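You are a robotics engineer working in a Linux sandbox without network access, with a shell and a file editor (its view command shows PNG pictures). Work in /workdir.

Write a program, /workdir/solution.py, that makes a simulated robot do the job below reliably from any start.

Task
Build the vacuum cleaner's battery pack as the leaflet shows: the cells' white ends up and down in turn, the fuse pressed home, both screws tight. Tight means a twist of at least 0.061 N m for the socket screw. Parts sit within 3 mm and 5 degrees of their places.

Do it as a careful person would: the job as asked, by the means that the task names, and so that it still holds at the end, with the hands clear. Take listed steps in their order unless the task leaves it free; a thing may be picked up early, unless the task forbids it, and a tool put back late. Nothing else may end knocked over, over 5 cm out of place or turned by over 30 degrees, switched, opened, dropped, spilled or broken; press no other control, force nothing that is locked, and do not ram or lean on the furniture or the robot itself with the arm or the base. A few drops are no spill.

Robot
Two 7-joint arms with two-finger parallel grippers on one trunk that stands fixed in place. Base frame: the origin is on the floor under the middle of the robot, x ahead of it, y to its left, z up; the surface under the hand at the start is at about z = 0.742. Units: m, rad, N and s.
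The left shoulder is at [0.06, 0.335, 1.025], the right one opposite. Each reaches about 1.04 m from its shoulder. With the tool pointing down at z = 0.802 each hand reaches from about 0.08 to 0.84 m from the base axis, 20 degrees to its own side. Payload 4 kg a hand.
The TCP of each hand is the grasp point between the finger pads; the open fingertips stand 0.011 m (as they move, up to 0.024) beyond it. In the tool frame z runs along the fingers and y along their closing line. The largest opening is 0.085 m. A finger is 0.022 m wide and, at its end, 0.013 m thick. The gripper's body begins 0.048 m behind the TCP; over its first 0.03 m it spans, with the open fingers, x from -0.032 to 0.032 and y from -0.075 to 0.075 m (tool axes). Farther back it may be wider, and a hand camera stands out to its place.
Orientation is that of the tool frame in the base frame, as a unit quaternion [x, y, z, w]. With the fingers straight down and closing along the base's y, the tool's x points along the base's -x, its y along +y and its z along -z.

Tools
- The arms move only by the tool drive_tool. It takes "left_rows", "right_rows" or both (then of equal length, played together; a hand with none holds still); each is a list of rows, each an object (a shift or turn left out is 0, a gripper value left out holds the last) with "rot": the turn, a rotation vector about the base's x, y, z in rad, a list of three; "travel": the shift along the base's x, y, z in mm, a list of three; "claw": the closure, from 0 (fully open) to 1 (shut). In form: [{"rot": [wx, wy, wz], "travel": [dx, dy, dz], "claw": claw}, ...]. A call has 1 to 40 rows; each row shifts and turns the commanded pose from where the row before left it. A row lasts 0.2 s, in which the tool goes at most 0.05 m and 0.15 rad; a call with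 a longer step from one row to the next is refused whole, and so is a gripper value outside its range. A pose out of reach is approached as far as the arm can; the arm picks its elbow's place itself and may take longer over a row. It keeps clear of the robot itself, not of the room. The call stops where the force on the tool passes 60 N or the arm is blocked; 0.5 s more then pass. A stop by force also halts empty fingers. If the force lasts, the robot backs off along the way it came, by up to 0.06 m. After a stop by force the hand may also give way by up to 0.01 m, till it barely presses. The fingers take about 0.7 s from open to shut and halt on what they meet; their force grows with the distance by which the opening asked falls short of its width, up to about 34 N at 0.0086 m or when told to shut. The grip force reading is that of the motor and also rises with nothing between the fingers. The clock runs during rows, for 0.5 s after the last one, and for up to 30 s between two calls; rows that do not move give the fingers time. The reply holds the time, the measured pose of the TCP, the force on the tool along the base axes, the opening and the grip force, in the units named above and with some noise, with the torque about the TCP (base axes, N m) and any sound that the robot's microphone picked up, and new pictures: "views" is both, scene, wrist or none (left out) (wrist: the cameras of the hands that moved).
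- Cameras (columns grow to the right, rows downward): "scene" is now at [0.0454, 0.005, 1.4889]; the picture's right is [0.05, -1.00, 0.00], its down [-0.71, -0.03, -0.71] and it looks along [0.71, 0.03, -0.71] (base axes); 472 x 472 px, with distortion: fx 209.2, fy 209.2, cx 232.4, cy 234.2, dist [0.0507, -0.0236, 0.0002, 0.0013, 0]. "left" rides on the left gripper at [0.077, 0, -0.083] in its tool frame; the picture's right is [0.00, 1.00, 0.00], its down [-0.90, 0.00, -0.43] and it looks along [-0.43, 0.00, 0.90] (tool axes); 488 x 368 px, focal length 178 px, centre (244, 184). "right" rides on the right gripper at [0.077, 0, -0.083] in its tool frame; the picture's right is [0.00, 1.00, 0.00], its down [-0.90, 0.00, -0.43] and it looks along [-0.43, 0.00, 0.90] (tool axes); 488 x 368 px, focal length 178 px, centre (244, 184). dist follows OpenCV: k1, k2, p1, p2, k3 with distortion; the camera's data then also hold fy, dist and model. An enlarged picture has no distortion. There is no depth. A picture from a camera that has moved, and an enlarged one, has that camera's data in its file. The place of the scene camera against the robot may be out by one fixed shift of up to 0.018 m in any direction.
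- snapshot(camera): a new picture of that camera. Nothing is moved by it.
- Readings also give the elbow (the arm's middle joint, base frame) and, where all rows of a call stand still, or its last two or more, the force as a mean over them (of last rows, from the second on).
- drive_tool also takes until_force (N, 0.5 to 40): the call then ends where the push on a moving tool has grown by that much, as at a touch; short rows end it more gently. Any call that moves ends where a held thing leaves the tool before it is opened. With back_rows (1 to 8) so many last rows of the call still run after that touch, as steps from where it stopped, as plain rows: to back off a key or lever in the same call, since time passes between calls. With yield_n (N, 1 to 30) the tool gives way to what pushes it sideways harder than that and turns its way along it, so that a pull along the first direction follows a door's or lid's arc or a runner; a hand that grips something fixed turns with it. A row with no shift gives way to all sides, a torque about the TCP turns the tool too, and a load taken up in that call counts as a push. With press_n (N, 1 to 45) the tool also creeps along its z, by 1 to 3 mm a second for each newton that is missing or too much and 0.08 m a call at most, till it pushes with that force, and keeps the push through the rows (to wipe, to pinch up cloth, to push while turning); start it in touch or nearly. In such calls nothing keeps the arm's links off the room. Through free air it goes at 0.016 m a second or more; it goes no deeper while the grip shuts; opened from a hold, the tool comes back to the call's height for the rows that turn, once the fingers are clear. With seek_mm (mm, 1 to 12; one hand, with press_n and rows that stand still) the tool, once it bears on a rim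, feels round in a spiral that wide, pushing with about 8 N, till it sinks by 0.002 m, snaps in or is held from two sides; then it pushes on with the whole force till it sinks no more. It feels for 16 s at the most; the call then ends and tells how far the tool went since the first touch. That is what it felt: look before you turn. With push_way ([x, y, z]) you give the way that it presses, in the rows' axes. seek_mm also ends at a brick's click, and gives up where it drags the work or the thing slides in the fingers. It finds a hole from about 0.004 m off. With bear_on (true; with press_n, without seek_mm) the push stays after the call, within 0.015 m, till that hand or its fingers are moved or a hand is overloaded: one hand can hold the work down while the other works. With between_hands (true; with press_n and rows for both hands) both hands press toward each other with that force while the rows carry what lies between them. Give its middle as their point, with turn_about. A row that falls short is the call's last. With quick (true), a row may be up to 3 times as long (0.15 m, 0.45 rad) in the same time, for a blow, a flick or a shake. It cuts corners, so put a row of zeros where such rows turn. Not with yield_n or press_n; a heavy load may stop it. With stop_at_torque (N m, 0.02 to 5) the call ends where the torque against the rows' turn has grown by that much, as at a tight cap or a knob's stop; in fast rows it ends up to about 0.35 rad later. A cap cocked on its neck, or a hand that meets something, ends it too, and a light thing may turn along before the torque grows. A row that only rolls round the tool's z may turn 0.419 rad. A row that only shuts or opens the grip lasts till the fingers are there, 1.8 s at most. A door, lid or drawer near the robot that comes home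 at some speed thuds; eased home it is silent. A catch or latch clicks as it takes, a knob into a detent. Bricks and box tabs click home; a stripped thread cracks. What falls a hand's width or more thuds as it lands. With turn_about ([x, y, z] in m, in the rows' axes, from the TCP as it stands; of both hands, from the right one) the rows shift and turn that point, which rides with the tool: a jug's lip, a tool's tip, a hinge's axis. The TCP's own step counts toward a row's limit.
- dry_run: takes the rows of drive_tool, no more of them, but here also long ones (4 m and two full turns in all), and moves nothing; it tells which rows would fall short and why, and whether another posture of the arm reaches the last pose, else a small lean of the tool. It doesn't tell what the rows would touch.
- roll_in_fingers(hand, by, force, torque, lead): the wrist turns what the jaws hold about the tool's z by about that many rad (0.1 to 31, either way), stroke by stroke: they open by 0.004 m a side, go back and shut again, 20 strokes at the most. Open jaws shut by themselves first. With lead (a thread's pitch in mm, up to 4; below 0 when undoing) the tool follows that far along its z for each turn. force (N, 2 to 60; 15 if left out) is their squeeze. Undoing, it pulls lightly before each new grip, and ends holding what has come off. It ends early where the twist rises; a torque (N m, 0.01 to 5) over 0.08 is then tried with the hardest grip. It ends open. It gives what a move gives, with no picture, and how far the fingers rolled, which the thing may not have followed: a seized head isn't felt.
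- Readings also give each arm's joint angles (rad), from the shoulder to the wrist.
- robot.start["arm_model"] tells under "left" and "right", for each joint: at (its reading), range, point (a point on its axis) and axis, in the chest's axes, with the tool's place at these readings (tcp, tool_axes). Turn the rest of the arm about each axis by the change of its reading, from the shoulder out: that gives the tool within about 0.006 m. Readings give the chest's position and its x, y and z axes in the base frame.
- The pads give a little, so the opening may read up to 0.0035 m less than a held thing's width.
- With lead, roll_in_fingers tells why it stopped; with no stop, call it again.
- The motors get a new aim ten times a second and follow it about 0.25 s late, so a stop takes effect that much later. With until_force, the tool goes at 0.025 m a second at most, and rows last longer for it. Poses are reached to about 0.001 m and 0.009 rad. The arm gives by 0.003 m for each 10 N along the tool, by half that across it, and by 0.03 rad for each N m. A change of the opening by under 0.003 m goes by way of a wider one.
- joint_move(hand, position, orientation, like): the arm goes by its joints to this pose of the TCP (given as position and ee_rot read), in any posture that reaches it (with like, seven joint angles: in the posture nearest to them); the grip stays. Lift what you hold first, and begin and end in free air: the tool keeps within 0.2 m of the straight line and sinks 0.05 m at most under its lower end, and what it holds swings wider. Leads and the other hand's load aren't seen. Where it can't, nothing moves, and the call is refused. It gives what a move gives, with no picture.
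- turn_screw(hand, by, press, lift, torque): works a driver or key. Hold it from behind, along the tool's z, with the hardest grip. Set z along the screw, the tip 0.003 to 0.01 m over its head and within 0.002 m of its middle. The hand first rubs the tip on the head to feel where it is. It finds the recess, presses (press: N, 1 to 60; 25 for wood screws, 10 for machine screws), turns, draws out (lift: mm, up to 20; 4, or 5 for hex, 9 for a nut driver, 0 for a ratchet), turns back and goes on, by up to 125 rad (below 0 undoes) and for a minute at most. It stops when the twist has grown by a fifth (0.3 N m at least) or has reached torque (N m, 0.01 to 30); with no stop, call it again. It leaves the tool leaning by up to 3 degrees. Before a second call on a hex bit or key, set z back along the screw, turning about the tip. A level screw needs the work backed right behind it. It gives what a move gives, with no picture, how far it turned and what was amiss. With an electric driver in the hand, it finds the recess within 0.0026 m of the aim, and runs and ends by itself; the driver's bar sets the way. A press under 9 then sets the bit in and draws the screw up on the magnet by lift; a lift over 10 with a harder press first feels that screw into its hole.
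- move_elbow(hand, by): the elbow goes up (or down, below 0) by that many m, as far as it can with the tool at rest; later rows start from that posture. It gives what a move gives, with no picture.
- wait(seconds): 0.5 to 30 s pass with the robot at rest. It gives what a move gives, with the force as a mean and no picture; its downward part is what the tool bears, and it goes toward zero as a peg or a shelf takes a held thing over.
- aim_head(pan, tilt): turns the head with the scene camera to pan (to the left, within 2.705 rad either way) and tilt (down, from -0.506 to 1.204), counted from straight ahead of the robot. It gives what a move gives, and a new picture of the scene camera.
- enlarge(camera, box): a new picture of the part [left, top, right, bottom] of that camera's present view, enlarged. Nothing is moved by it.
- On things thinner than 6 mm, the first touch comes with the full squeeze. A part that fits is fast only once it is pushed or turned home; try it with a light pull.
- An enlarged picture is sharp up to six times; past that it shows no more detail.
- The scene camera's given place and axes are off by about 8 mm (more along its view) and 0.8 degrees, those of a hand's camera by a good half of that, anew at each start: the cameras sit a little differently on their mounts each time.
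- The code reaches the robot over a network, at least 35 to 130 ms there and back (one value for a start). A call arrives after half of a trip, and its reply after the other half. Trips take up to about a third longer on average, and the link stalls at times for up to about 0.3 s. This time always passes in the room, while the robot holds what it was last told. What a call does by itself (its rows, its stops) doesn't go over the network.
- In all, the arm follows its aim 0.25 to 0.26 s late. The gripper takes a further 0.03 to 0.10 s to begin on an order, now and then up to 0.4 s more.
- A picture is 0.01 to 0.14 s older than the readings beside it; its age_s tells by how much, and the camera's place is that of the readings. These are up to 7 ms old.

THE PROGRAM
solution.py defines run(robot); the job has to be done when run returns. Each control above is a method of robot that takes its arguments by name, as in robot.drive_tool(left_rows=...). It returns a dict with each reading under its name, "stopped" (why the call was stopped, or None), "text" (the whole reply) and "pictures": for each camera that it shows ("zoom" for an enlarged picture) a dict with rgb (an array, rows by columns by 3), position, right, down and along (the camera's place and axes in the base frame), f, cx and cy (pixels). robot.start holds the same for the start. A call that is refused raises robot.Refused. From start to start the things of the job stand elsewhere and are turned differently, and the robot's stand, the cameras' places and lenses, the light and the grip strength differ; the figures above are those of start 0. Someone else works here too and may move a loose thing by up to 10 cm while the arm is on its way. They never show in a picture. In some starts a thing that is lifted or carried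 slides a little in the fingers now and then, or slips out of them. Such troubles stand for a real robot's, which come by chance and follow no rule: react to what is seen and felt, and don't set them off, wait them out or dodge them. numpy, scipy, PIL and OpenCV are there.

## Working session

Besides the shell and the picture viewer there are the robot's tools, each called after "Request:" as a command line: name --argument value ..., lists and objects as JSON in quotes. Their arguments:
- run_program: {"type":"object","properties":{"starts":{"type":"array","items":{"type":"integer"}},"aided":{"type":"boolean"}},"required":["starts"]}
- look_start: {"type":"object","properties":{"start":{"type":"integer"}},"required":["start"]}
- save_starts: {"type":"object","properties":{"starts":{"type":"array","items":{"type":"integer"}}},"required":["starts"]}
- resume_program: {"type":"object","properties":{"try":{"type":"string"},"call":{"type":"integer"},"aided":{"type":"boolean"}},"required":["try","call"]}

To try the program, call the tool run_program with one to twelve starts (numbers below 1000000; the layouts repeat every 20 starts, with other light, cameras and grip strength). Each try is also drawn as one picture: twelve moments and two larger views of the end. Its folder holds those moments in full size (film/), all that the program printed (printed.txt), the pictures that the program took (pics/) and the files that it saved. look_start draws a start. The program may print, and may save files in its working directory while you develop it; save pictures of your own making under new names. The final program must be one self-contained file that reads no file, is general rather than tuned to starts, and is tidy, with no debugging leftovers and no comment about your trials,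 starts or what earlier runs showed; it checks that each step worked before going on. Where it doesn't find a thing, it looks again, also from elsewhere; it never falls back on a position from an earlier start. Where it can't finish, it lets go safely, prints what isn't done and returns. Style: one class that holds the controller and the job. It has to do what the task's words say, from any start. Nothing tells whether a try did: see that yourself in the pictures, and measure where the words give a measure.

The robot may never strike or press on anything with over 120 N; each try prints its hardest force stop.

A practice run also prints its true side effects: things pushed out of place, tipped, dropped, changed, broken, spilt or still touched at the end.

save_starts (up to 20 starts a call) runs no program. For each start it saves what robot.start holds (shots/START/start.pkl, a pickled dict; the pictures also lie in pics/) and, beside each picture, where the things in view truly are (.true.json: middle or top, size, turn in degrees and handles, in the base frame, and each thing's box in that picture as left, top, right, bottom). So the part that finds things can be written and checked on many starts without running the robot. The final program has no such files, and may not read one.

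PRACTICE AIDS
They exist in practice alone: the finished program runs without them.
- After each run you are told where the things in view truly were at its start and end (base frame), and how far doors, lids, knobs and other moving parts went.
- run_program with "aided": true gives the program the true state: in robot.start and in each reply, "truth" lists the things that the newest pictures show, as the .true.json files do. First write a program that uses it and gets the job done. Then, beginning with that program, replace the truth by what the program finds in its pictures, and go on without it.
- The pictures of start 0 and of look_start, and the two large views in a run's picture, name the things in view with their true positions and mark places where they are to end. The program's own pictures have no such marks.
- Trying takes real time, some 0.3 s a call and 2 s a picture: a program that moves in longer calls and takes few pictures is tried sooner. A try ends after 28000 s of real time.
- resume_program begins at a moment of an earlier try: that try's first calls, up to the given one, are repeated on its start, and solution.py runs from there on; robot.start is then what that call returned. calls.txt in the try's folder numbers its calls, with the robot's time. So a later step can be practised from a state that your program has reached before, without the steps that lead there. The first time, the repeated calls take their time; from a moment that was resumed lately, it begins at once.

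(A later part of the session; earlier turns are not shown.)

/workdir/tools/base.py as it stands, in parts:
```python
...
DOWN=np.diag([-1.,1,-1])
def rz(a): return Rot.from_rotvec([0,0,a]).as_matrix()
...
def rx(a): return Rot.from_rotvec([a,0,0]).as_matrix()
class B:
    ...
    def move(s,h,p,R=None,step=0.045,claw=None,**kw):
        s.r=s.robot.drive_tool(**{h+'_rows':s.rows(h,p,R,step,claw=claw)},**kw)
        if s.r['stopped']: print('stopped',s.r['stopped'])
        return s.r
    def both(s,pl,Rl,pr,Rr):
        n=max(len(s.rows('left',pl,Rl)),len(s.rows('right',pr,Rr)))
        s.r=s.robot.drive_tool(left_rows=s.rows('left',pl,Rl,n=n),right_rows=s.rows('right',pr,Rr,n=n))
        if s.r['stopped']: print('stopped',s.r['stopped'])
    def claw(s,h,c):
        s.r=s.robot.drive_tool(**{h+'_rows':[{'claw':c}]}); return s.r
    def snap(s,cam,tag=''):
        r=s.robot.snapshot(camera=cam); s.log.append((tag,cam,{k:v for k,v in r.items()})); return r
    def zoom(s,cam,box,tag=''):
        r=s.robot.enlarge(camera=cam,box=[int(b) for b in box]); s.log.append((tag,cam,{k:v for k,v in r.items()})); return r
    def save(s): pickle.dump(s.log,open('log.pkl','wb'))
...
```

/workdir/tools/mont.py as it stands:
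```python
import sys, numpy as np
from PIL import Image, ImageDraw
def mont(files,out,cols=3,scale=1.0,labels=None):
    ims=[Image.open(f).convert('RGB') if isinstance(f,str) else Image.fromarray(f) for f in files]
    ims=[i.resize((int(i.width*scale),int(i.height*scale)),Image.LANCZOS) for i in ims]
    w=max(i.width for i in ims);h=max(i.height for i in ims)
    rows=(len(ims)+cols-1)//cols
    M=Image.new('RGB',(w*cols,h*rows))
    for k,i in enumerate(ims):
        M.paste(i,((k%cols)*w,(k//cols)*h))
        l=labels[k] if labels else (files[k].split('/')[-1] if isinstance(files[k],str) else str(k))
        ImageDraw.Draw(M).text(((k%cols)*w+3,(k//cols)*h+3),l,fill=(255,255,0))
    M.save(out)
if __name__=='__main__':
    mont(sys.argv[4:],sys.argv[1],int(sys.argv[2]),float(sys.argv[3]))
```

View /workdir/tmp/a.png

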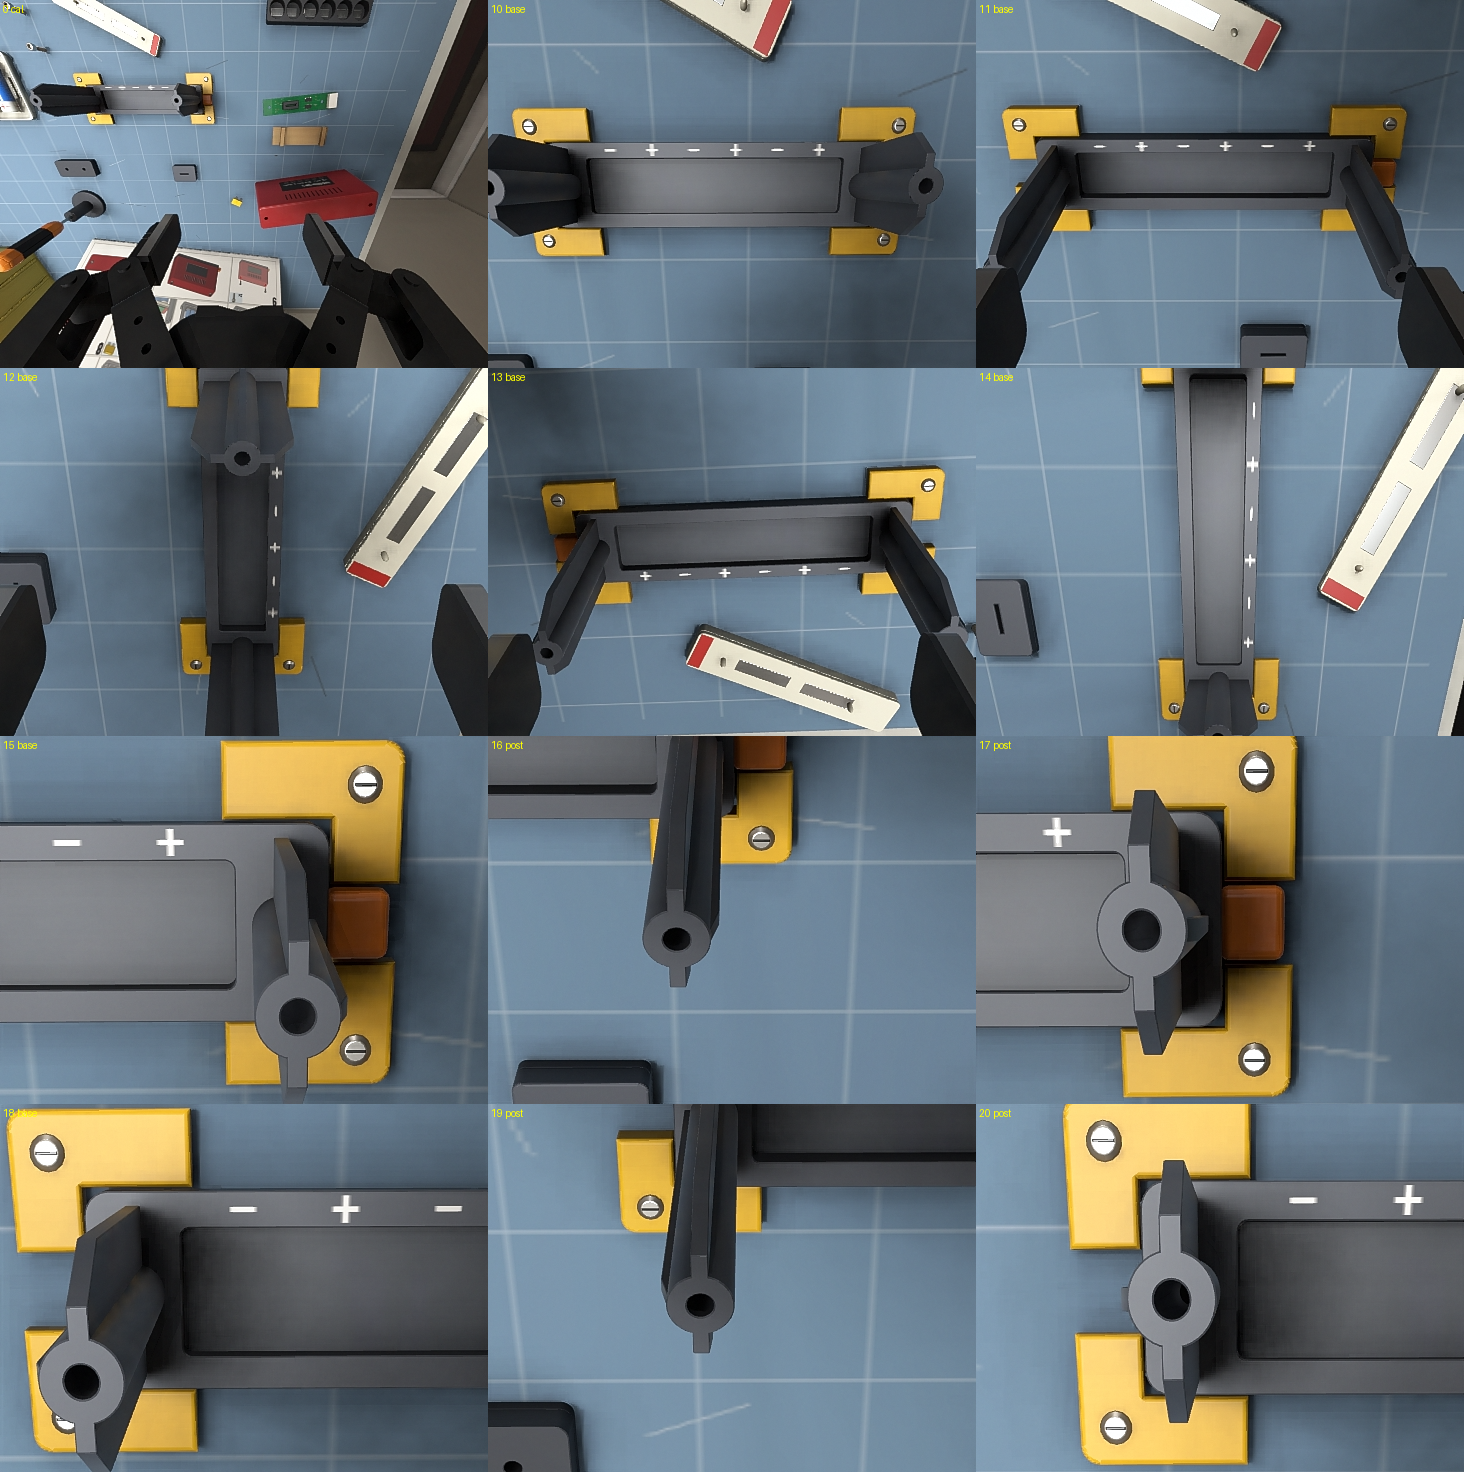

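View /workdir/tmp/b.png

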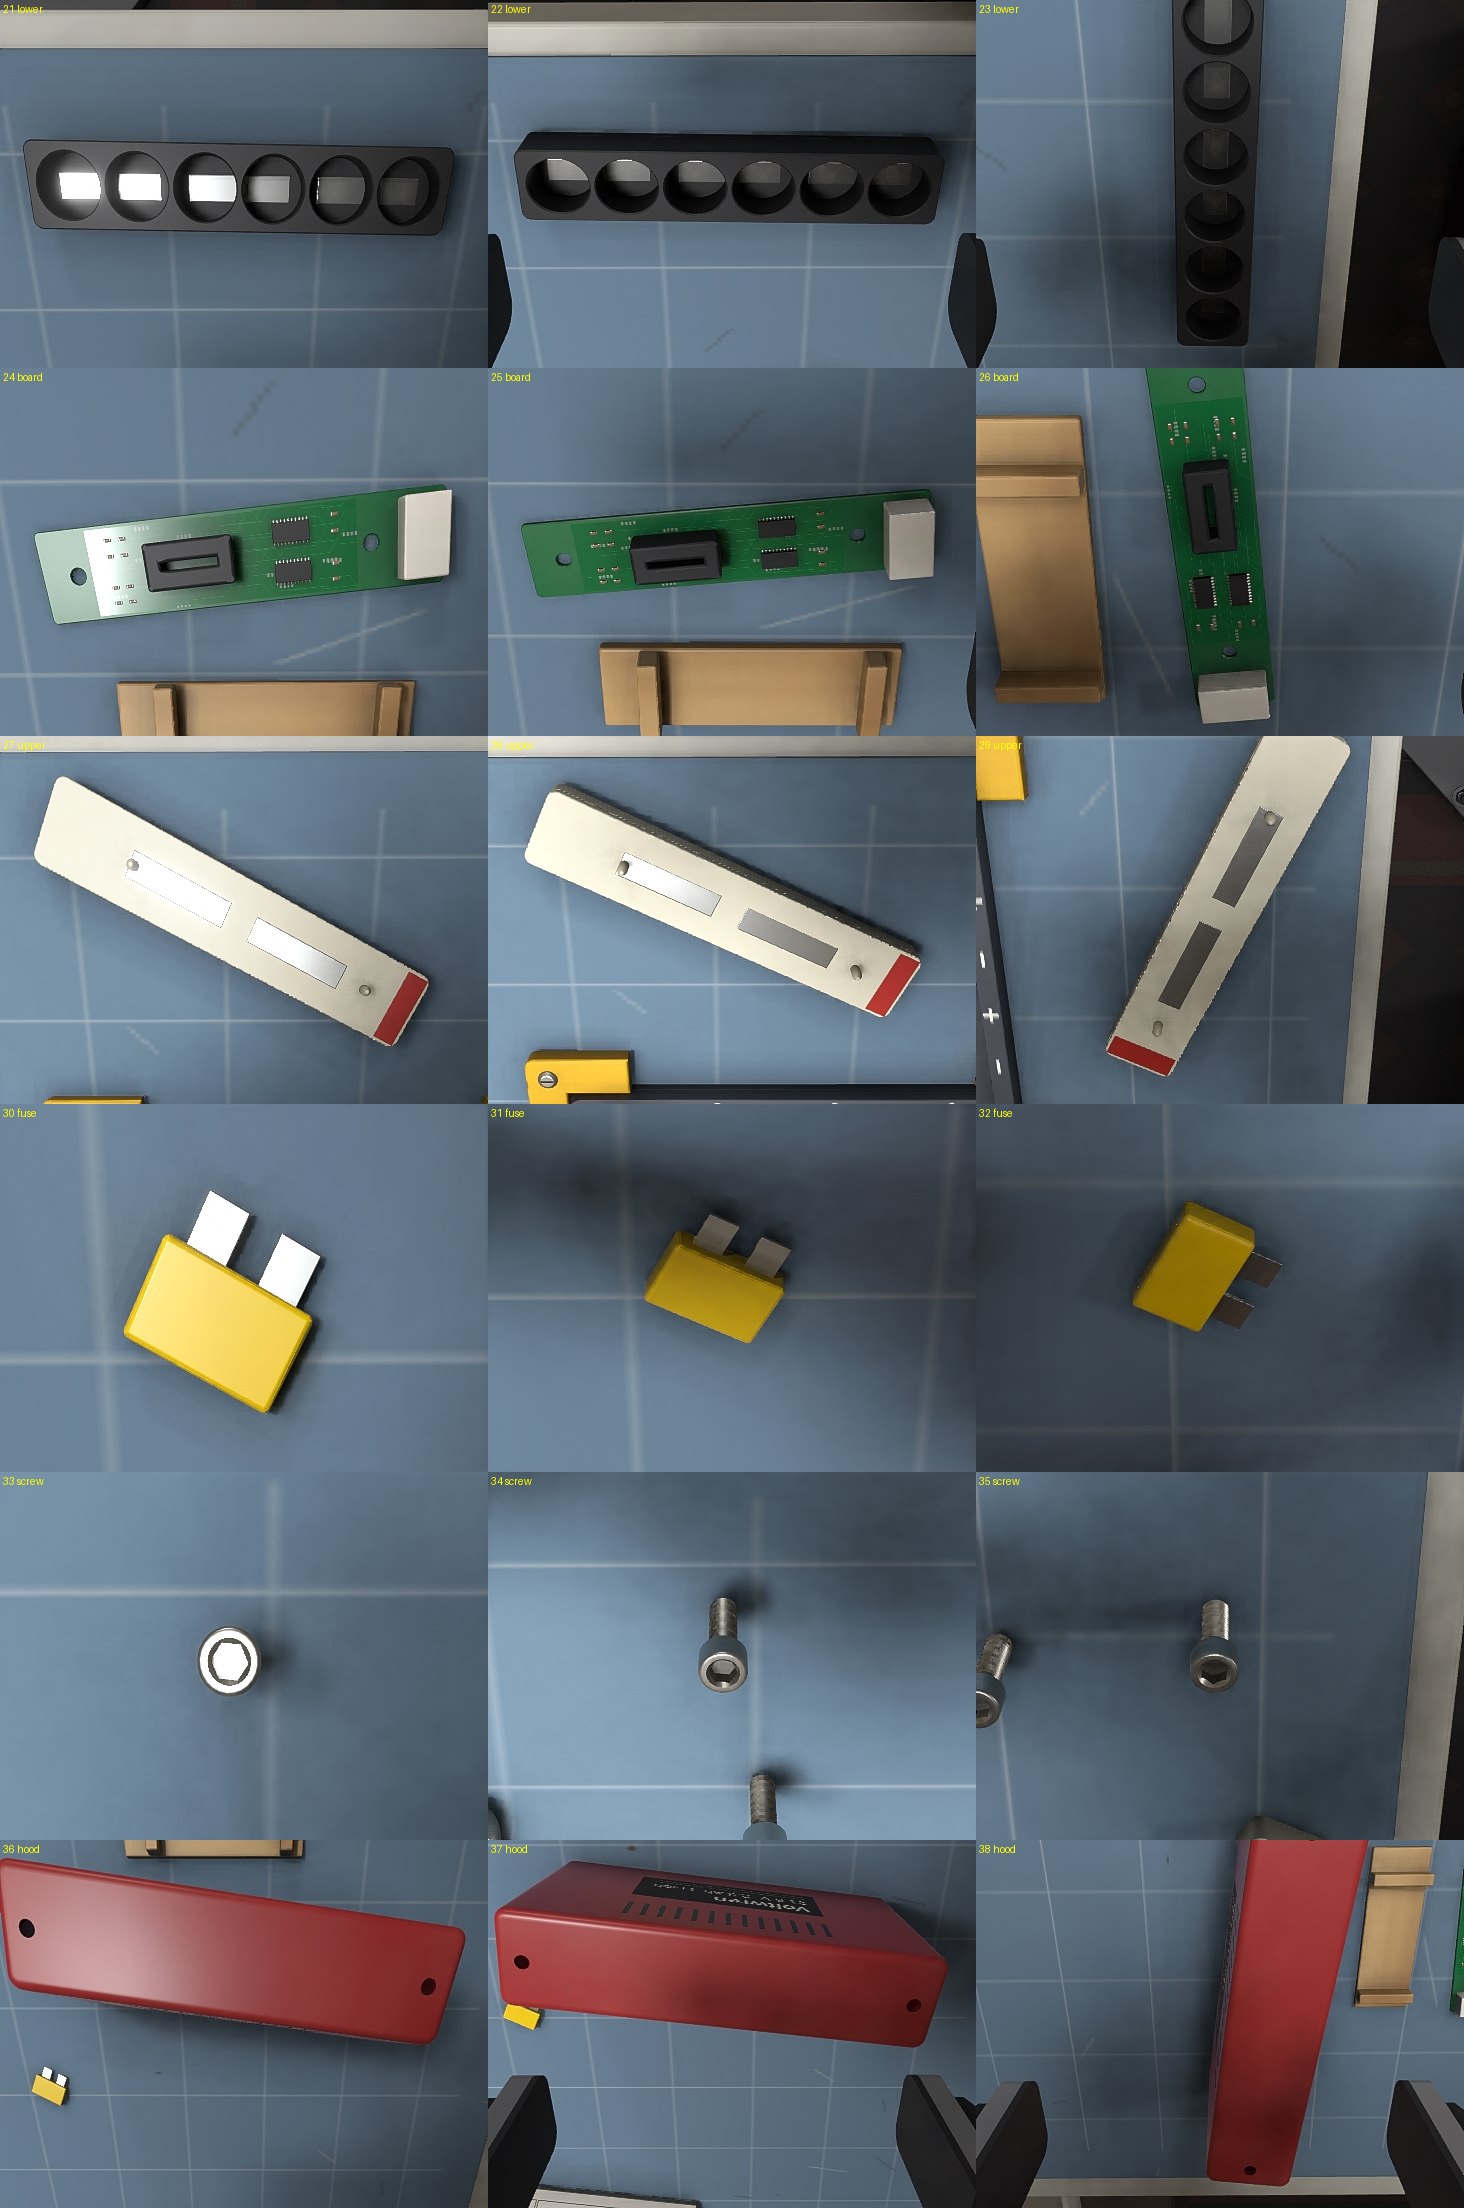

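```bash
cd /workdir; cat > tools/cal0.py <<'EOF'
import sys,pickle,numpy as np,cv2
from scipy.spatial.transform import Rotation as Rot
from scipy.optimize import least_squares
from scipy.ndimage import map_coordinates
np.set_printoptions(precision=3,suppress=True,linewidth=160)
def mkview(e):
    p=list(e[2]['pictures'].values())[0]
    R=np.array([p['right'],p['down'],p['along']]).T
    u,s,vt=np.linalg.svd(R)
    return dict(img=p['rgb'].astype(np.float32),C0=np.array(p['position']),R0=u@vt,f=p['f'],c=np.array([p['cx'],p['cy']]))
def cam(v,he):
    return v['C0']+v['R0']@he[:3], v['R0']@Rot.from_rotvec(he[3:6]).as_matrix()
def proj(v,he,P):
    C,R=cam(v,he); q=(P-C)@R
    k=he[6] if len(he)>6 else 0
    d=he[7:9] if len(he)>7 else 0
    return v['c']-0.5+d+v['f']*(1+k)*q[...,:2]/q[...,2:]
def samp(img,uv):
    sh=uv.shape[:-1]; uv=uv.reshape(-1,2).astype(np.float32)
    n=len(uv); pad=(-n)%1000
    uv=np.vstack([uv,np.zeros((pad,2),np.float32)]).reshape(-1,1000,2)
    o=cv2.remap(img,uv[...,0],uv[...,1],cv2.INTER_CUBIC,borderMode=cv2.BORDER_CONSTANT)
    return o.reshape((-1,)+img.shape[2:])[:n].reshape(sh+img.shape[2:])
def ridge(v):
    im=v['img']; g=np.log(im[...,0]+10)
    b=cv2.GaussianBlur(im,(0,0),1)
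    mat=((b[...,2]>b[...,0]*1.12)&(b[...,2]<b[...,0]*2)&(b[...,1]>b[...,0]*1.05)&(b[...,2]>40)).astype(np.uint8)
    mat=cv2.erode(mat,np.ones((7,7)))
    v['mat']=mat.astype(np.float32); v['ridge']=(cv2.GaussianBlur(g,(0,0),0.6)-cv2.GaussianBlur(g,(0,0),2))*mat
def gridpts(g,idx):
    # idx: (N,2) grid coords in pitches
    c,s=np.cos(g[2]),np.sin(g[2]); q=idx*g[4]
    return np.stack([g[0]+c*q[:,0]-s*q[:,1],g[1]+s*q[:,0]+c*q[:,1],np.full(len(q),g[3])],1)
if __name__=='__main__':
    L=pickle.load(open(sys.argv[1],'rb'))
    V=[mkview(e) for e in L if e[0]=='cal']
    for v in V: ridge(v)
    he=np.zeros(9)
    xs=np.arange(0.3,0.7,0.001); ys=np.arange(0,0.4,0.001)
    P=np.stack(list(np.meshgrid(xs,ys,indexing='ij'))+[np.full((len(xs),len(ys)),0.742)],-1)[:400,:400]
    offs=[]
    for v in V:
        r=samp(v['ridge'],proj(v,he,P))
        o=[r.sum(1).reshape(-1,50).sum(0).argmax(),r.sum(0).reshape(-1,50).sum(0).argmax()]
        offs.append(o)
    print(offs)
    t=np.arange(-6,6,0.1); t=t[np.abs(t-np.round(t))>0.08]
    ln=np.arange(-6,7)
    A=np.array([(a,b) for a in ln for b in t]); idx=np.vstack([A,A[:,::-1]]); tan=np.vstack([np.tile([0,1],(len(A),1)),np.tile([1,0],(len(A),1))])
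    g=np.array([0.5+offs[0][0]/1000,0.2+offs[0][1]/1000,0,0.742,0.05])
    def measure(v,he,g,rng):
        uv=proj(v,he,gridpts(g,idx)); d=proj(v,he,gridpts(g,idx+0.01*tan))-uv; d/=np.linalg.norm(d,axis=1)[:,None]; n=np.stack([-d[:,1],d[:,0]],1)
        ok=samp(v['mat'],uv)>0.9
        s=np.arange(-rng,rng+.01,0.25)
        pr=sum(samp(v['ridge'],uv[ok,None]+n[ok,None]*s[None,:,None]+k*d[ok,None]) for k in(-1,0,1))/3
        k=pr[:,1:-1].argmax(1)+1; i=np.arange(len(k)); a,b,c=pr[i,k-1],pr[i,k],pr[i,k+1]
        off=s[k]+0.25*np.clip((a-c)/(2*(a-2*b+c)-1e-9),-1,1)
        good=b>0.02
        return idx[ok][good],n[ok][good],((uv[ok]+n[ok]*off[:,None])*n[ok]).sum(1)[good]
    for free in ([0,1,2,3,4,5,9,10,11,12],[0,1,2,3,4,5,9,10,11,12,13],[0,1,2,3,4,5,6,7,8,9,10,11,12,13]):
        x=np.r_[he,g]
        for rng in(9,4,2,1.5):
            M=[measure(v,x[:9],x[9:],rng) for v in V]
            def res(z):
                y=x.copy(); y[free]=z
                return np.concatenate([(proj(v,y[:9],gridpts(y[9:],m[0]))*m[1]).sum(1)-m[2] for v,m in zip(V,M)])
            r=least_squares(res,x[free],loss='cauchy',f_scale=rng/8,x_scale=1e-3); x[free]=r.x
        print('t mm',x[:3]*1000,'w mrad',x[3:6]*1000,'f',x[6]*1000,'c',x[7:9],'grid',x[9:]*1000,'mad',np.median(np.abs(r.fun)),len(r.fun))
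        for v,m in zip(V,M):
            def res1(z):
                y=x[:9].copy(); y[:6]+=z
                return (proj(v,y,gridpts(x[9:],m[0]))*m[1]).sum(1)-m[2]
            r=least_squares(res1,np.zeros(6),loss='cauchy',f_scale=0.2,x_scale=1e-3)
            if len(free)!=11: print('   ',v['R0']@r.x[:3]*1000,v['R0']@r.x[3:]*1000,np.median(np.abs(r.fun)).round(3),len(r.fun))
        if len(free)==10: pickle.dump(x,open('tmp/he8.pkl','wb'))
EOF
python3 tools/cal0.py runs/006_start8/log.pkl
```

```text
[[np.int64(35), np.int64(21)], [np.int64(33), np.int64(21)], [np.int64(35), np.int64(21)], [np.int64(36), np.int64(24)], [np.int64(35), np.int64(24)], [np.int64(32), np.int64(25)], [np.int64(33), np.int64(25)], [np.int64(32), np.int64(23)], [np.int64(33), np.int64(25)], [np.int64(34), np.int64(22)]]
t mm [ 1.379  0.994 -4.616] w mrad [-1.19   0.767  1.136] f 0.0 c [0. 0.] grid [533.355 222.864  -0.038 742.113  50.   ] mad 0.20494423818070118 8779
    [ 0.779 -0.104 -0.056] [-0.029  1.818  0.421] 0.217 1053
    [-0.561 -0.21  -0.125] [ 0.668 -1.582 -0.23 ] 0.21 853
    [-0.491 -0.163 -0.367] [ 0.823 -1.267 -0.039] 0.187 909
    [ 0.23  -0.602  0.016] [1.603 0.169 0.683] 0.141 785
    [ 0.427 -0.193 -0.174] [1.206 0.831 0.542] 0.161 867
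    [-0.616 -0.739  0.158] [ 1.181 -2.135 -0.324] 0.195 672
    [-0.171 -0.454 -0.   ] [ 1.145 -0.445  0.077] 0.216 964
    [0.921 0.038 0.319] [-0.455  2.634  0.321] 0.179 848
    [-0.192  0.053  0.355] [ 0.207 -0.477 -0.212] 0.188 838
    [-0.059  0.271 -0.047] [-0.797  0.063 -0.373] 0.139 990
t mm [ 1.38   0.997 -4.626] w mrad [-1.186  0.766  1.137] f 0.0 c [0. 0.] grid [533.357 222.866  -0.037 742.107  50.003] mad 0.20418493899573065 8780
t mm [ 1.417  0.809 -4.864] w mrad [-1.096  0.672  1.192] f 0.851797781130708 c [ 0.007 -0.136] grid [533.358 222.871  -0.095 742.121  50.004] mad 0.20699664231057113 8781
    [ 0.66  -0.048  0.096] [-0.269  1.98   0.766] 0.184 1053
    [-0.595 -0.245 -0.096] [ 0.795 -1.655 -0.198] 0.212 853
    [-0.374 -0.154 -0.332] [ 0.803 -0.947 -0.035] 0.193 911
    [ 0.181 -0.588 -0.003] [1.556 0.028 0.579] 0.144 785
    [ 0.301 -0.034 -0.205] [0.892 0.444 0.545] 0.158 867
    [-0.551 -0.73   0.14 ] [ 1.193 -1.828 -0.301] 0.192 672
    [-0.09  -0.427  0.035] [ 1.069 -0.224  0.077] 0.215 964
    [0.839 0.07  0.277] [-0.583  2.395  0.415] 0.182 848
    [-0.186 -0.009  0.322] [ 0.381 -0.434 -0.241] 0.19 838
    [-0.094  0.2   -0.097] [-0.583 -0.072 -0.301] 0.142 990
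```

```bash
cd /workdir; cat > tools/meas.py <<'EOF'
import sys; sys.path.insert(0,'tools')
from cal0 import *
from scipy.optimize import minimize
from PIL import Image,ImageDraw
def ortho(v,he,c,yaw,z,w,h,res):
    a=(np.arange(int(w/res))+.5)*res-w/2; b=h/2-(np.arange(int(h/res))+.5)*res
    A,B=np.meshgrid(a,b); cs,sn=np.cos(yaw),np.sin(yaw)
    P=np.stack([c[0]+cs*A-sn*B,c[1]+sn*A+cs*B,np.full(A.shape,z)],-1)/1000
    return np.clip(samp(v['img'],proj(v,he,P)),0,255).astype(np.uint8)
def ticks(im,w,h,res,step=5):
    I=Image.fromarray(im); d=ImageDraw.Draw(I)
    for t in range(-200,201,1):
        x=(t+w/2)/res; y=(h/2-t)/res; l=10 if t%step==0 else 4
        d.line([x,0,x,l],fill=(255,255,0)); d.line([0,y,l,y],fill=(255,255,0))
        if t%10==0: d.text((x-5,11),str(t),fill=(255,255,0)); d.text((12,y-5),str(t),fill=(255,255,0))
    return np.array(I)
def curve(kind,p):
    if kind=='circ':
        t=np.linspace(0,2*np.pi,90,endpoint=False); n=np.stack([np.cos(t),np.sin(t),0*t],1)
        return np.array([p[0],p[1],p[2]])+p[3]*n,n
    x,y,z,a,b,yaw=p; t=np.linspace(-.4,.4,40); o=np.ones(40)*.5
    q=np.vstack([np.c_[t*a,o*b],np.c_[t*a,-o*b],np.c_[o*a,t*b*.8],np.c_[-o*a,t*b*.8]]); n=np.repeat([[0,1],[0,-1],[1,0],[-1,0]],40,0)
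    yaw=np.radians(yaw); R=np.array([[np.cos(yaw),-np.sin(yaw)],[np.sin(yaw),np.cos(yaw)]])
    return np.c_[q@R.T+[x,y],np.full(160,z)],np.c_[n@R.T,np.zeros(160)]
def fit(V,he,kind,p,free=None,sig=(3,1.5,0.8),name=''):
    p=np.array(p,float); free=list(range(len(p))) if free is None else free
    for s in sig:
        I=[cv2.GaussianBlur(np.log(v['img']+12),(0,0),s) for v in V]
        def cost(z):
            q=p.copy(); q[free]=z; P,n=curve(kind,q); tot=0
            for v,im in zip(V,I):
                uv=proj(v,he,P/1000); T=np.c_[-n[:,1],n[:,0],n[:,2]]; d=proj(v,he,(P+0.1*T)/1000)-uv; d/=np.linalg.norm(d,axis=1)[:,None]; m=np.c_[-d[:,1],d[:,0]]
                ok=(uv[:,0]>4)&(uv[:,0]<483)&(uv[:,1]>4)&(uv[:,1]<363)
                f=lambda u: np.stack([map_coordinates(im[...,k],u.T[::-1],order=1) for k in range(3)],1)
                g=np.linalg.norm(f(uv+m*.7)-f(uv-m*.7),axis=1); tot+=np.sqrt(g[ok]+1e-3).sum()
            return -tot
        z0=p[free]; r=minimize(cost,z0,method='Nelder-Mead',options=dict(initial_simplex=np.vstack([z0,z0+np.eye(len(z0))*s*0.25]),xatol=0.005,fatol=1e-3,maxfev=1500)); p[free]=r.x
    print(name.ljust(14),kind,p.round(2)); return p
EOF
cat > tmp/m1.py <<'EOF'
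import sys; sys.path.insert(0,'tools')
from meas import *
from mont import mont
L=pickle.load(open('runs/006_start8/log.pkl','rb')); V=[mkview(e) for e in L]; he=pickle.load(open('tmp/he8.pkl','rb'))[:6]
out=[]
for i,c,yaw,z,w,h in[(10,(495,62),-90,752,210,70),(21,(393,296),-91,755,140,35),(24,(501,288),96,743.6,140,35),(27,(402,28),-116,754,140,35),(30,(676,189),62,747,50,26)]:
    res=max(w/1400,0.05); out.append(ticks(ortho(V[i],he,c,np.radians(yaw),z,w,h,res),w,h,res))
H=sum(o.shape[0] for o in out); M=np.zeros((H,1400,3),np.uint8); y=0
for o in out: M[y:y+o.shape[0],:o.shape[1]]=o; y+=o.shape[0]
Image.fromarray(M).save('tmp/a.png')
EOF
python3 tmp/m1.py
```

```text
(no output)
```

View /workdir/tmp/a.png

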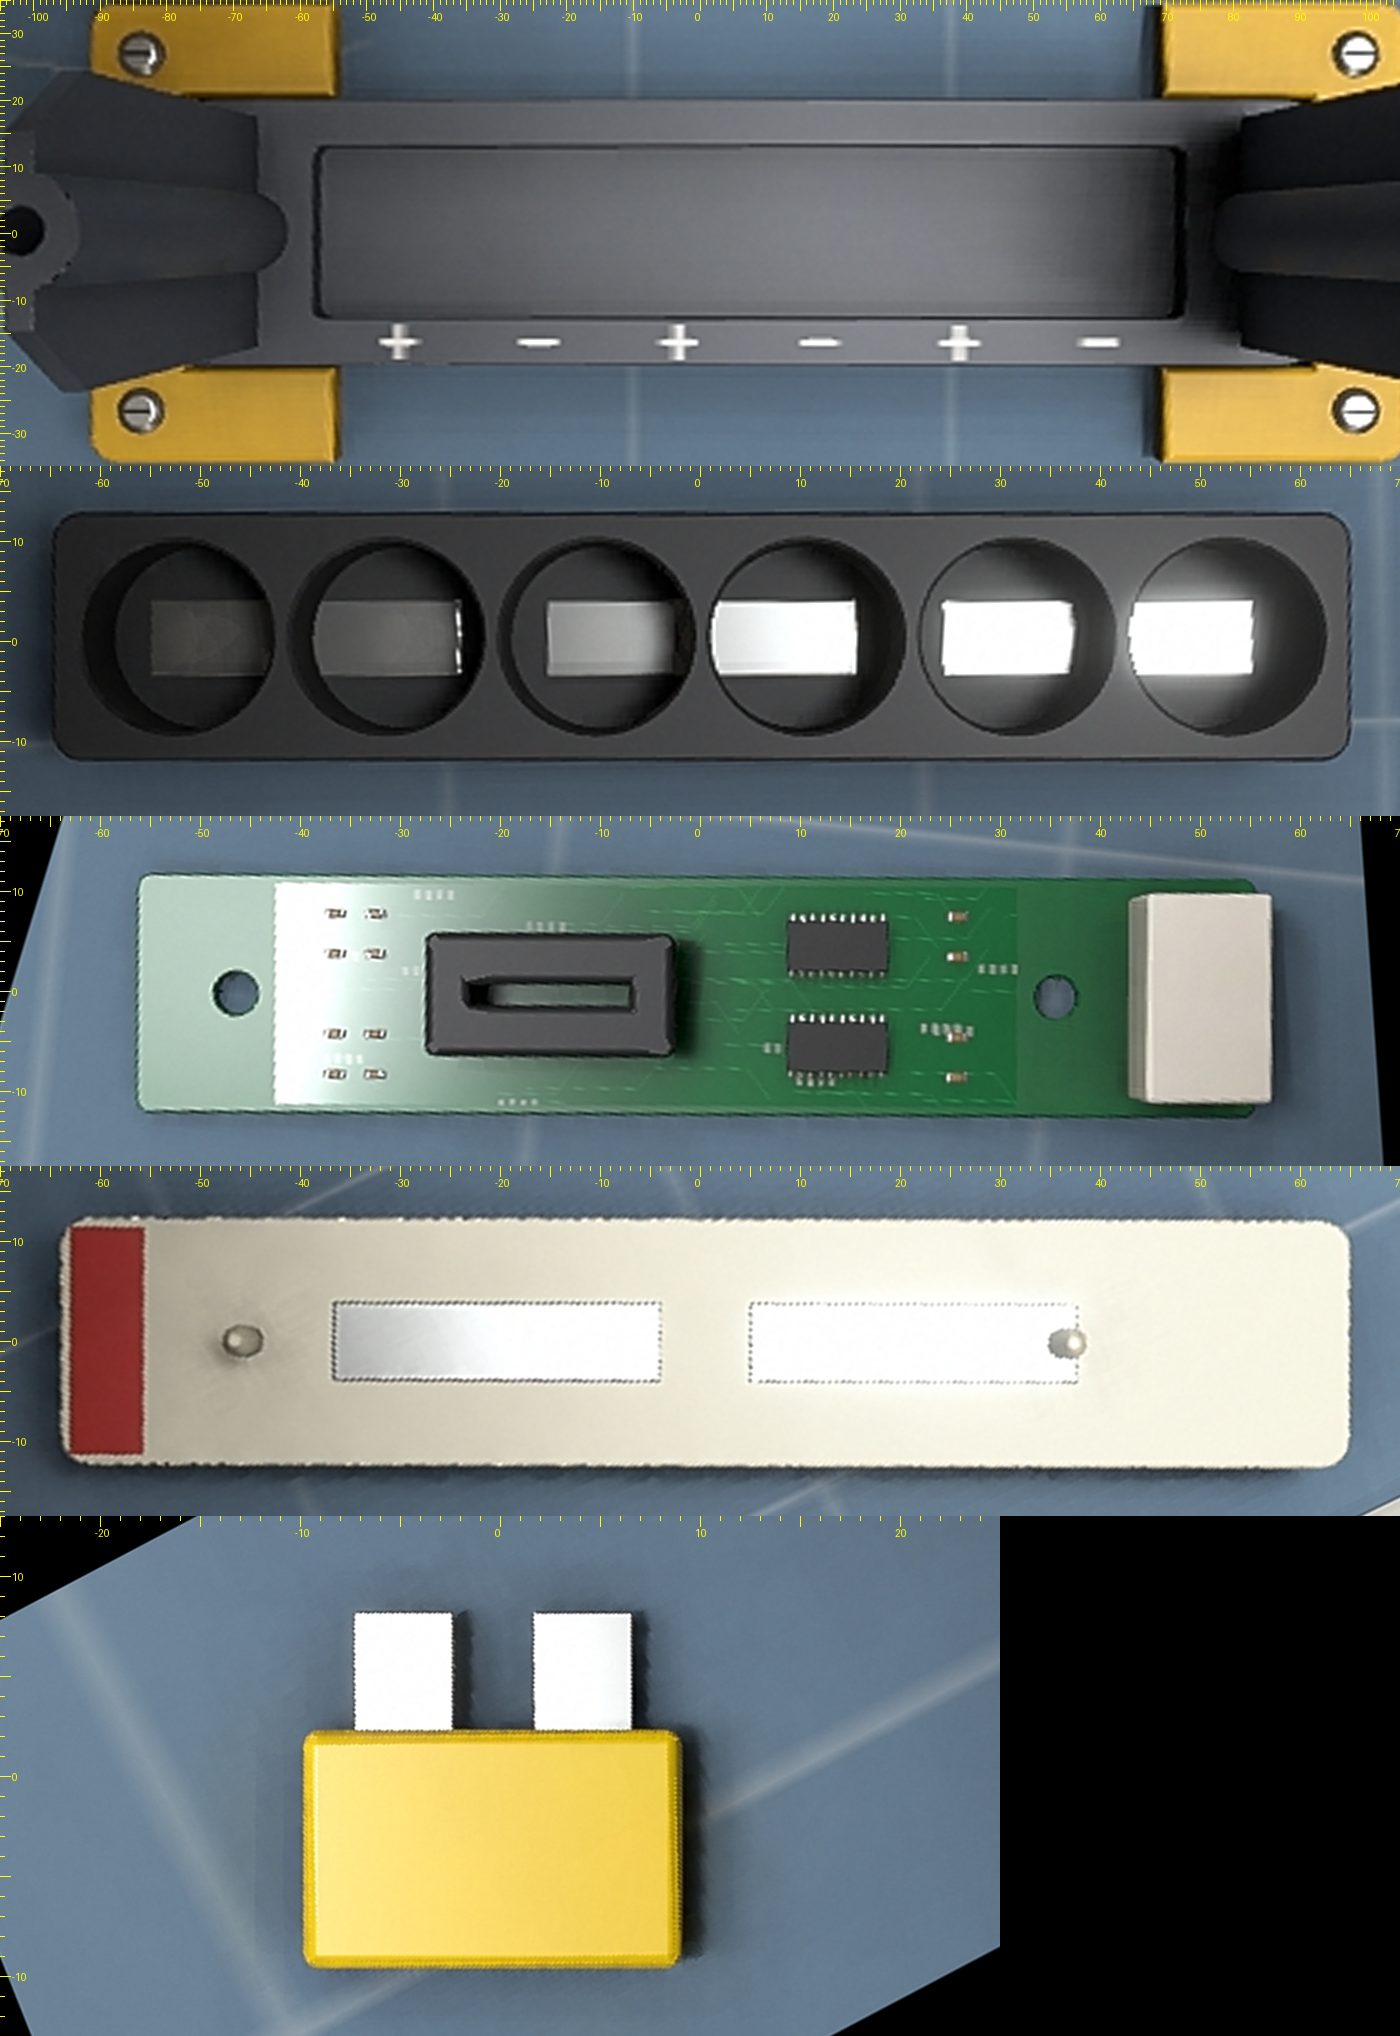

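```bash
cd /workdir; cat > tmp/m2.py <<'EOF'
import sys; sys.path.insert(0,'tools')
from meas import *
L=pickle.load(open('runs/006_start8/log.pkl','rb')); V=[mkview(e) for e in L]; he=pickle.load(open('tmp/he8.pkl','rb'))[:6]
def W(c,yaw,x,y): a=np.radians(yaw); return [c[0]+np.cos(a)*x-np.sin(a)*y,c[1]+np.sin(a)*x+np.cos(a)*y]
def F(ids,kind,p,name,**k): return fit([V[i] for i in ids],he,kind,p,name=name,**k)
F([15,16,17,11,13],'circ',[495,131,838,2.2],'post+ hole')
F([15,16,17],'circ',[495,131,838,5],'post+ out')
F([18,19,20,12],'circ',[495,-21,838,2.2],'post- hole')
F([10,11,12,13,14,15,18],'rect',[495,55,752,131,26,90],'pocket',sig=(1.5,.8))
F([10,11,13,15,18,17,20],'rect',[495,55,752,170,40,90],'base top',sig=(1.5,.8))
for sx in(-1,1):
  for sy in(-1,1):
    F([10,11,12,13,15,16,17,18,19,20],'circ',[495+sx*27,55+sy*91.5,750,3.2],'jig screw',sig=(2,1))
F([21,22,23],'rect',[393.4,296,755,130,24.6,89],'lower top',sig=(1.5,.8))
for k in(-2.5,-.5,2.5): F([21,22,23],'circ',W((393.4,296),-91,21*k,0)+[755,9.8],'lower pocket',sig=(1.5,.8))
F([24,25,26],'rect',W((501,288),96,0,-.4)+[743.6,112,23.6,96],'board',sig=(1.5,.8))
for x in(-46.4,35.6): F([24,25,26],'circ',W((501,288),96,x,-.3)+[743.6,2.2],'board hole',sig=(1.5,.8))
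F([24,25,26],'rect',W((501,288),96,-14.5,-.3)+[750,24,11.5,96],'holder',sig=(1.5,.8))
F([24,25,26],'rect',W((501,288),96,-14.5,-.3)+[750,16.5,3.2,96],'slot',sig=(1.2,.8))
F([24,25,26],'rect',W((501,288),96,48,-.5)+[752,12,20,96],'conn',sig=(2,1.2,.8))
F([27,28,29],'rect',W((402,28),-116,.5,0)+[754,129.6,24.6,-116],'upper',sig=(2,1.2,.8))
F([27,28,29],'rect',W((402,28),-116,-20,0)+[754,33,8,-116],'strip',sig=(2,1.2,.8))
F([27,28,29],'rect',W((402,28),-116,21.3,0)+[754,33,8,-116],'strip',sig=(2,1.2,.8))
F([27,28,29],'rect',W((402,28),-116,-59.2,0)+[754,7.3,23,-116],'red',sig=(2,1.2,.8))
F([30,31,32],'rect',W((676,189),62,-.4,-3.6)+[747,19,12,62],'fuse',sig=(2,1.2))
F([30,31,32],'rect',W((676,189),62,-4.8,5.3)+[744.8,5,6,62],'blade',sig=(2,1.2))
F([33,34,35],'circ',[392,-83,763,4.1],'screw',sig=(3,2,1.2))
F([33,34,35],'circ',[392,-83,763,2.6],'screw in',sig=(2,1.2))
for x in(-76,76): F([36,37,38],'circ',W((620,306),-97,x,0)+[831,2.8],'hood hole')
F([36,37,38],'rect',[620,306,831,170,40,-97],'hood')
EOF
python3 tmp/m2.py
```

```text
post+ hole     circ [495.34 129.84 838.83   2.42]
post+ out      circ [496.28 131.56 838.86   4.25]
post- hole     circ [495.41 -20.26 838.54   2.38]
pocket         rect [495.24  54.8  751.49 131.09  26.49  89.95]
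base top       rect [495.33  54.84 751.87 170.07  39.49  89.96]
jig screw      circ [468.39 -36.65 749.74   3.1 ]
jig screw      circ [468.27 146.77 749.22   2.37]
jig screw      circ [522.29 -36.75 748.77   3.12]
jig screw      circ [522.28 146.71 750.22   2.37]
lower top      rect [393.83 295.96 754.54 130.53  24.92  89.  ]
lower pocket   circ [394.31 348.1  755.33   9.61]
lower pocket   circ [393.67 306.43 754.97   9.74]
lower pocket   circ [392.7  243.27 755.13   9.78]
board          rect [501.72 288.37 743.23 113.3   23.89  95.59]
board hole     circ [506.05 241.9  743.63   2.24]
board hole     circ [497.97 323.6  742.52   1.77]
holder         rect [502.89 273.41 750.5   23.27  11.88  95.63]
slot           rect [502.91 273.8  749.84  16.05   2.91  95.93]
conn           rect [496.68 336.41 751.53  11.9   20.03  95.99]
upper          rect [ 401.63   27.25  752.3   128.82   24.89 -116.15]
strip          rect [ 411.34   46.64  752.37   32.79    7.91 -116.15]
strip          rect [ 392.8     8.91  752.72   32.92    7.91 -116.26]
red            rect [ 428.42   81.7   752.44    7.31   22.83 -116.21]
fuse           rect [679.09 186.97 746.9   18.86  11.87  62.1 ]
blade          rect [669.07 187.17 745.5    4.94   5.89  62.04]
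screw          circ [392.51 -83.39 761.52   3.2 ]
screw in       circ [392.47 -83.29 762.34   3.18]
hood hole      circ [629.51 380.66 831.27   2.83]
hood hole      circ [611.3  231.6  831.58   2.75]
hood           rect [620.46 306.14 829.13 169.9   39.77 -96.94]
```

```bash
cd /workdir
cat tools/base.py > solution.py; cat >> solution.py <<'EOF'
def run(robot):
    b=B(robot); out=[]
    b.both([0.45,0.15,1.05],DOWN,[0.45,-0.25,1.05],DOWN)
    b.both([0.42,0.10,1.0],DOWN,[0.50,-0.15,1.10],rx(1.57)@rz(-1.57)@DOWN)
    out.append(b.r['text'])
    b.zoom('right',[124,20,364,200],'side'); b.log[-1][2]['state']=b.r
    b.both([0.42,0.10,1.0],rz(1.57)@DOWN,[0.42,-0.2,1.05],rx(1.57)@rz(-1.57)@DOWN)
    for c in (0,0.55,0.75,1):
        b.claw('left',c); b.r=robot.wait(seconds=0.5); out.append(f"{c} {b.r['left_width']} {b.r['left_finger_force']}")
        b.zoom('right',[154,90,334,226],'front'); b.log[-1][2]['state']=b.r
        b.snap('left','own'); b.log[-1][2]['state']=b.r
    b.both([0.42,0.10,1.0],rz(3.14)@DOWN,[0.42,-0.2,1.05],rx(1.57)@rz(-1.57)@DOWN)
    b.zoom('right',[154,90,334,226],'side'); b.log[-1][2]['state']=b.r
    for c in (0.9,0.8,0.7,0.6,0.5,0.4,0.3,0.2,0.1,0.72,0.74):
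        b.claw('left',c); out.append(f"{c} {b.r['left_width']} {b.r['left_finger_force']} {b.r['time_s']}")
    b.move('left',[0.45,0.2,1.0],rz(1.57)@DOWN)
    P=lambda: out.append(str((b.r['time_s'],b.r['left_position'],b.r['left_ee_rot'])))
    P()
    for i in range(2): b.r=robot.wait(seconds=0.5); P()
    for i in range(3): b.move('left',[0.45,0.2,1.0],rz(1.57)@DOWN); P()
    out.append('small steps x')
    for d in (0.3,0.3,0.3,0.3,-0.3,-0.3,-0.3,-0.3,0,0):
        b.r=robot.drive_tool(left_rows=[{'travel':[d,0,0]}]); P()
    out.append('down')
    b.move('left',[0.45,0.2,0.92],rz(1.57)@DOWN,step=0.02); P()
    b.r=robot.wait(seconds=1); P()
    out.append(b.r['text'])
    out.append(str(robot.dry_run(left_rows=[{'travel':[400,0,0]}])))
    out.append(str(robot.dry_run(left_rows=[{'rot':[0,0,-3]}])))
    out.append(str(robot.dry_run(left_rows=[{'rot':[0,0,1]},{'travel':[40,0,0]}])))
    open('out.txt','w').write('\n'.join(out))
    b.save()
EOF
```

```text
(no output)
```

Request:
run_program --starts '[8]'

```text
start 8: the program ran to its end; ended at 48 s after 54 calls; force stops 0; side effects: none; picture: runs/007_start8/film.png
truly, at the start (base frame, m): lower cell carrier middle [0.393, 0.296, 0.748], turned -91.0 degrees; pack cell middle [0.478, -0.152, 0.755], turned -90.0 degrees; pack cell middle [0.478, -0.185, 0.755], turned -90.0 degrees; pack cell middle [0.478, -0.218, 0.755], turned -90.0 degrees; pack cell middle [0.478, -0.251, 0.755], turned -90.0 degrees; pack cell middle [0.479, -0.284, 0.755], turned -90.0 degrees; pack cell middle [0.479, -0.317, 0.755], turned -90.0 degrees; upper cell carrier middle [0.402, 0.028, 0.75], turned -116.0 degrees; protection board middle [0.501, 0.288, 0.747], turned 96.0 degrees; pack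 hood middle [0.643, 0.309, 0.787], turned -81.0 degrees; pack fuse middle [0.676, 0.189, 0.744], turned 62.0 degrees; socket screw middle [0.392, -0.083, 0.752], turned 54.0 degrees; socket screw middle [0.432, -0.076, 0.752], turned 46.0 degrees; board rest middle [0.55, 0.295, 0.748], turned -90.0 degrees; pack base middle [0.495, 0.062, 0.79], turned -90.0 degrees; fuse block middle [0.615, 0.095, 0.747], turned -90.0 degrees
truly, at the end (base frame, m): lower cell carrier middle [0.393, 0.296, 0.748], turned -91.0 degrees; pack cell middle [0.478, -0.152, 0.755], turned -90.0 degrees; pack cell middle [0.478, -0.185, 0.755], turned -90.0 degrees; pack cell middle [0.478, -0.218, 0.755], turned -90.0 degrees; pack cell middle [0.478, -0.251, 0.755], turned -90.0 degrees; pack cell middle [0.479, -0.284, 0.755], turned -90.0 degrees; pack cell middle [0.479, -0.317, 0.755], turned -90.0 degrees; upper cell carrier middle [0.402, 0.028, 0.75], turned -116.0 degrees; protection board middle [0.501, 0.288, 0.747], turned 96.0 degrees; pack hood middle [0.643, 0.309, 0.787], turned -81.0 degrees; pack fuse middle [0.676, 0.189, 0.744], turned 62.0 degrees; socket screw middle [0.392, -0.083, 0.752], turned 54.0 degrees; socket screw middle [0.432, -0.076, 0.752], turned 46.0 degrees; pack base middle [0.495, 0.062, 0.79], turned -90.0 degrees; board rest middle [0.55, 0.295, 0.748], turned -90.0 degrees; fuse block middle [0.615, 0.095, 0.747], turned -90.0 degrees
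```

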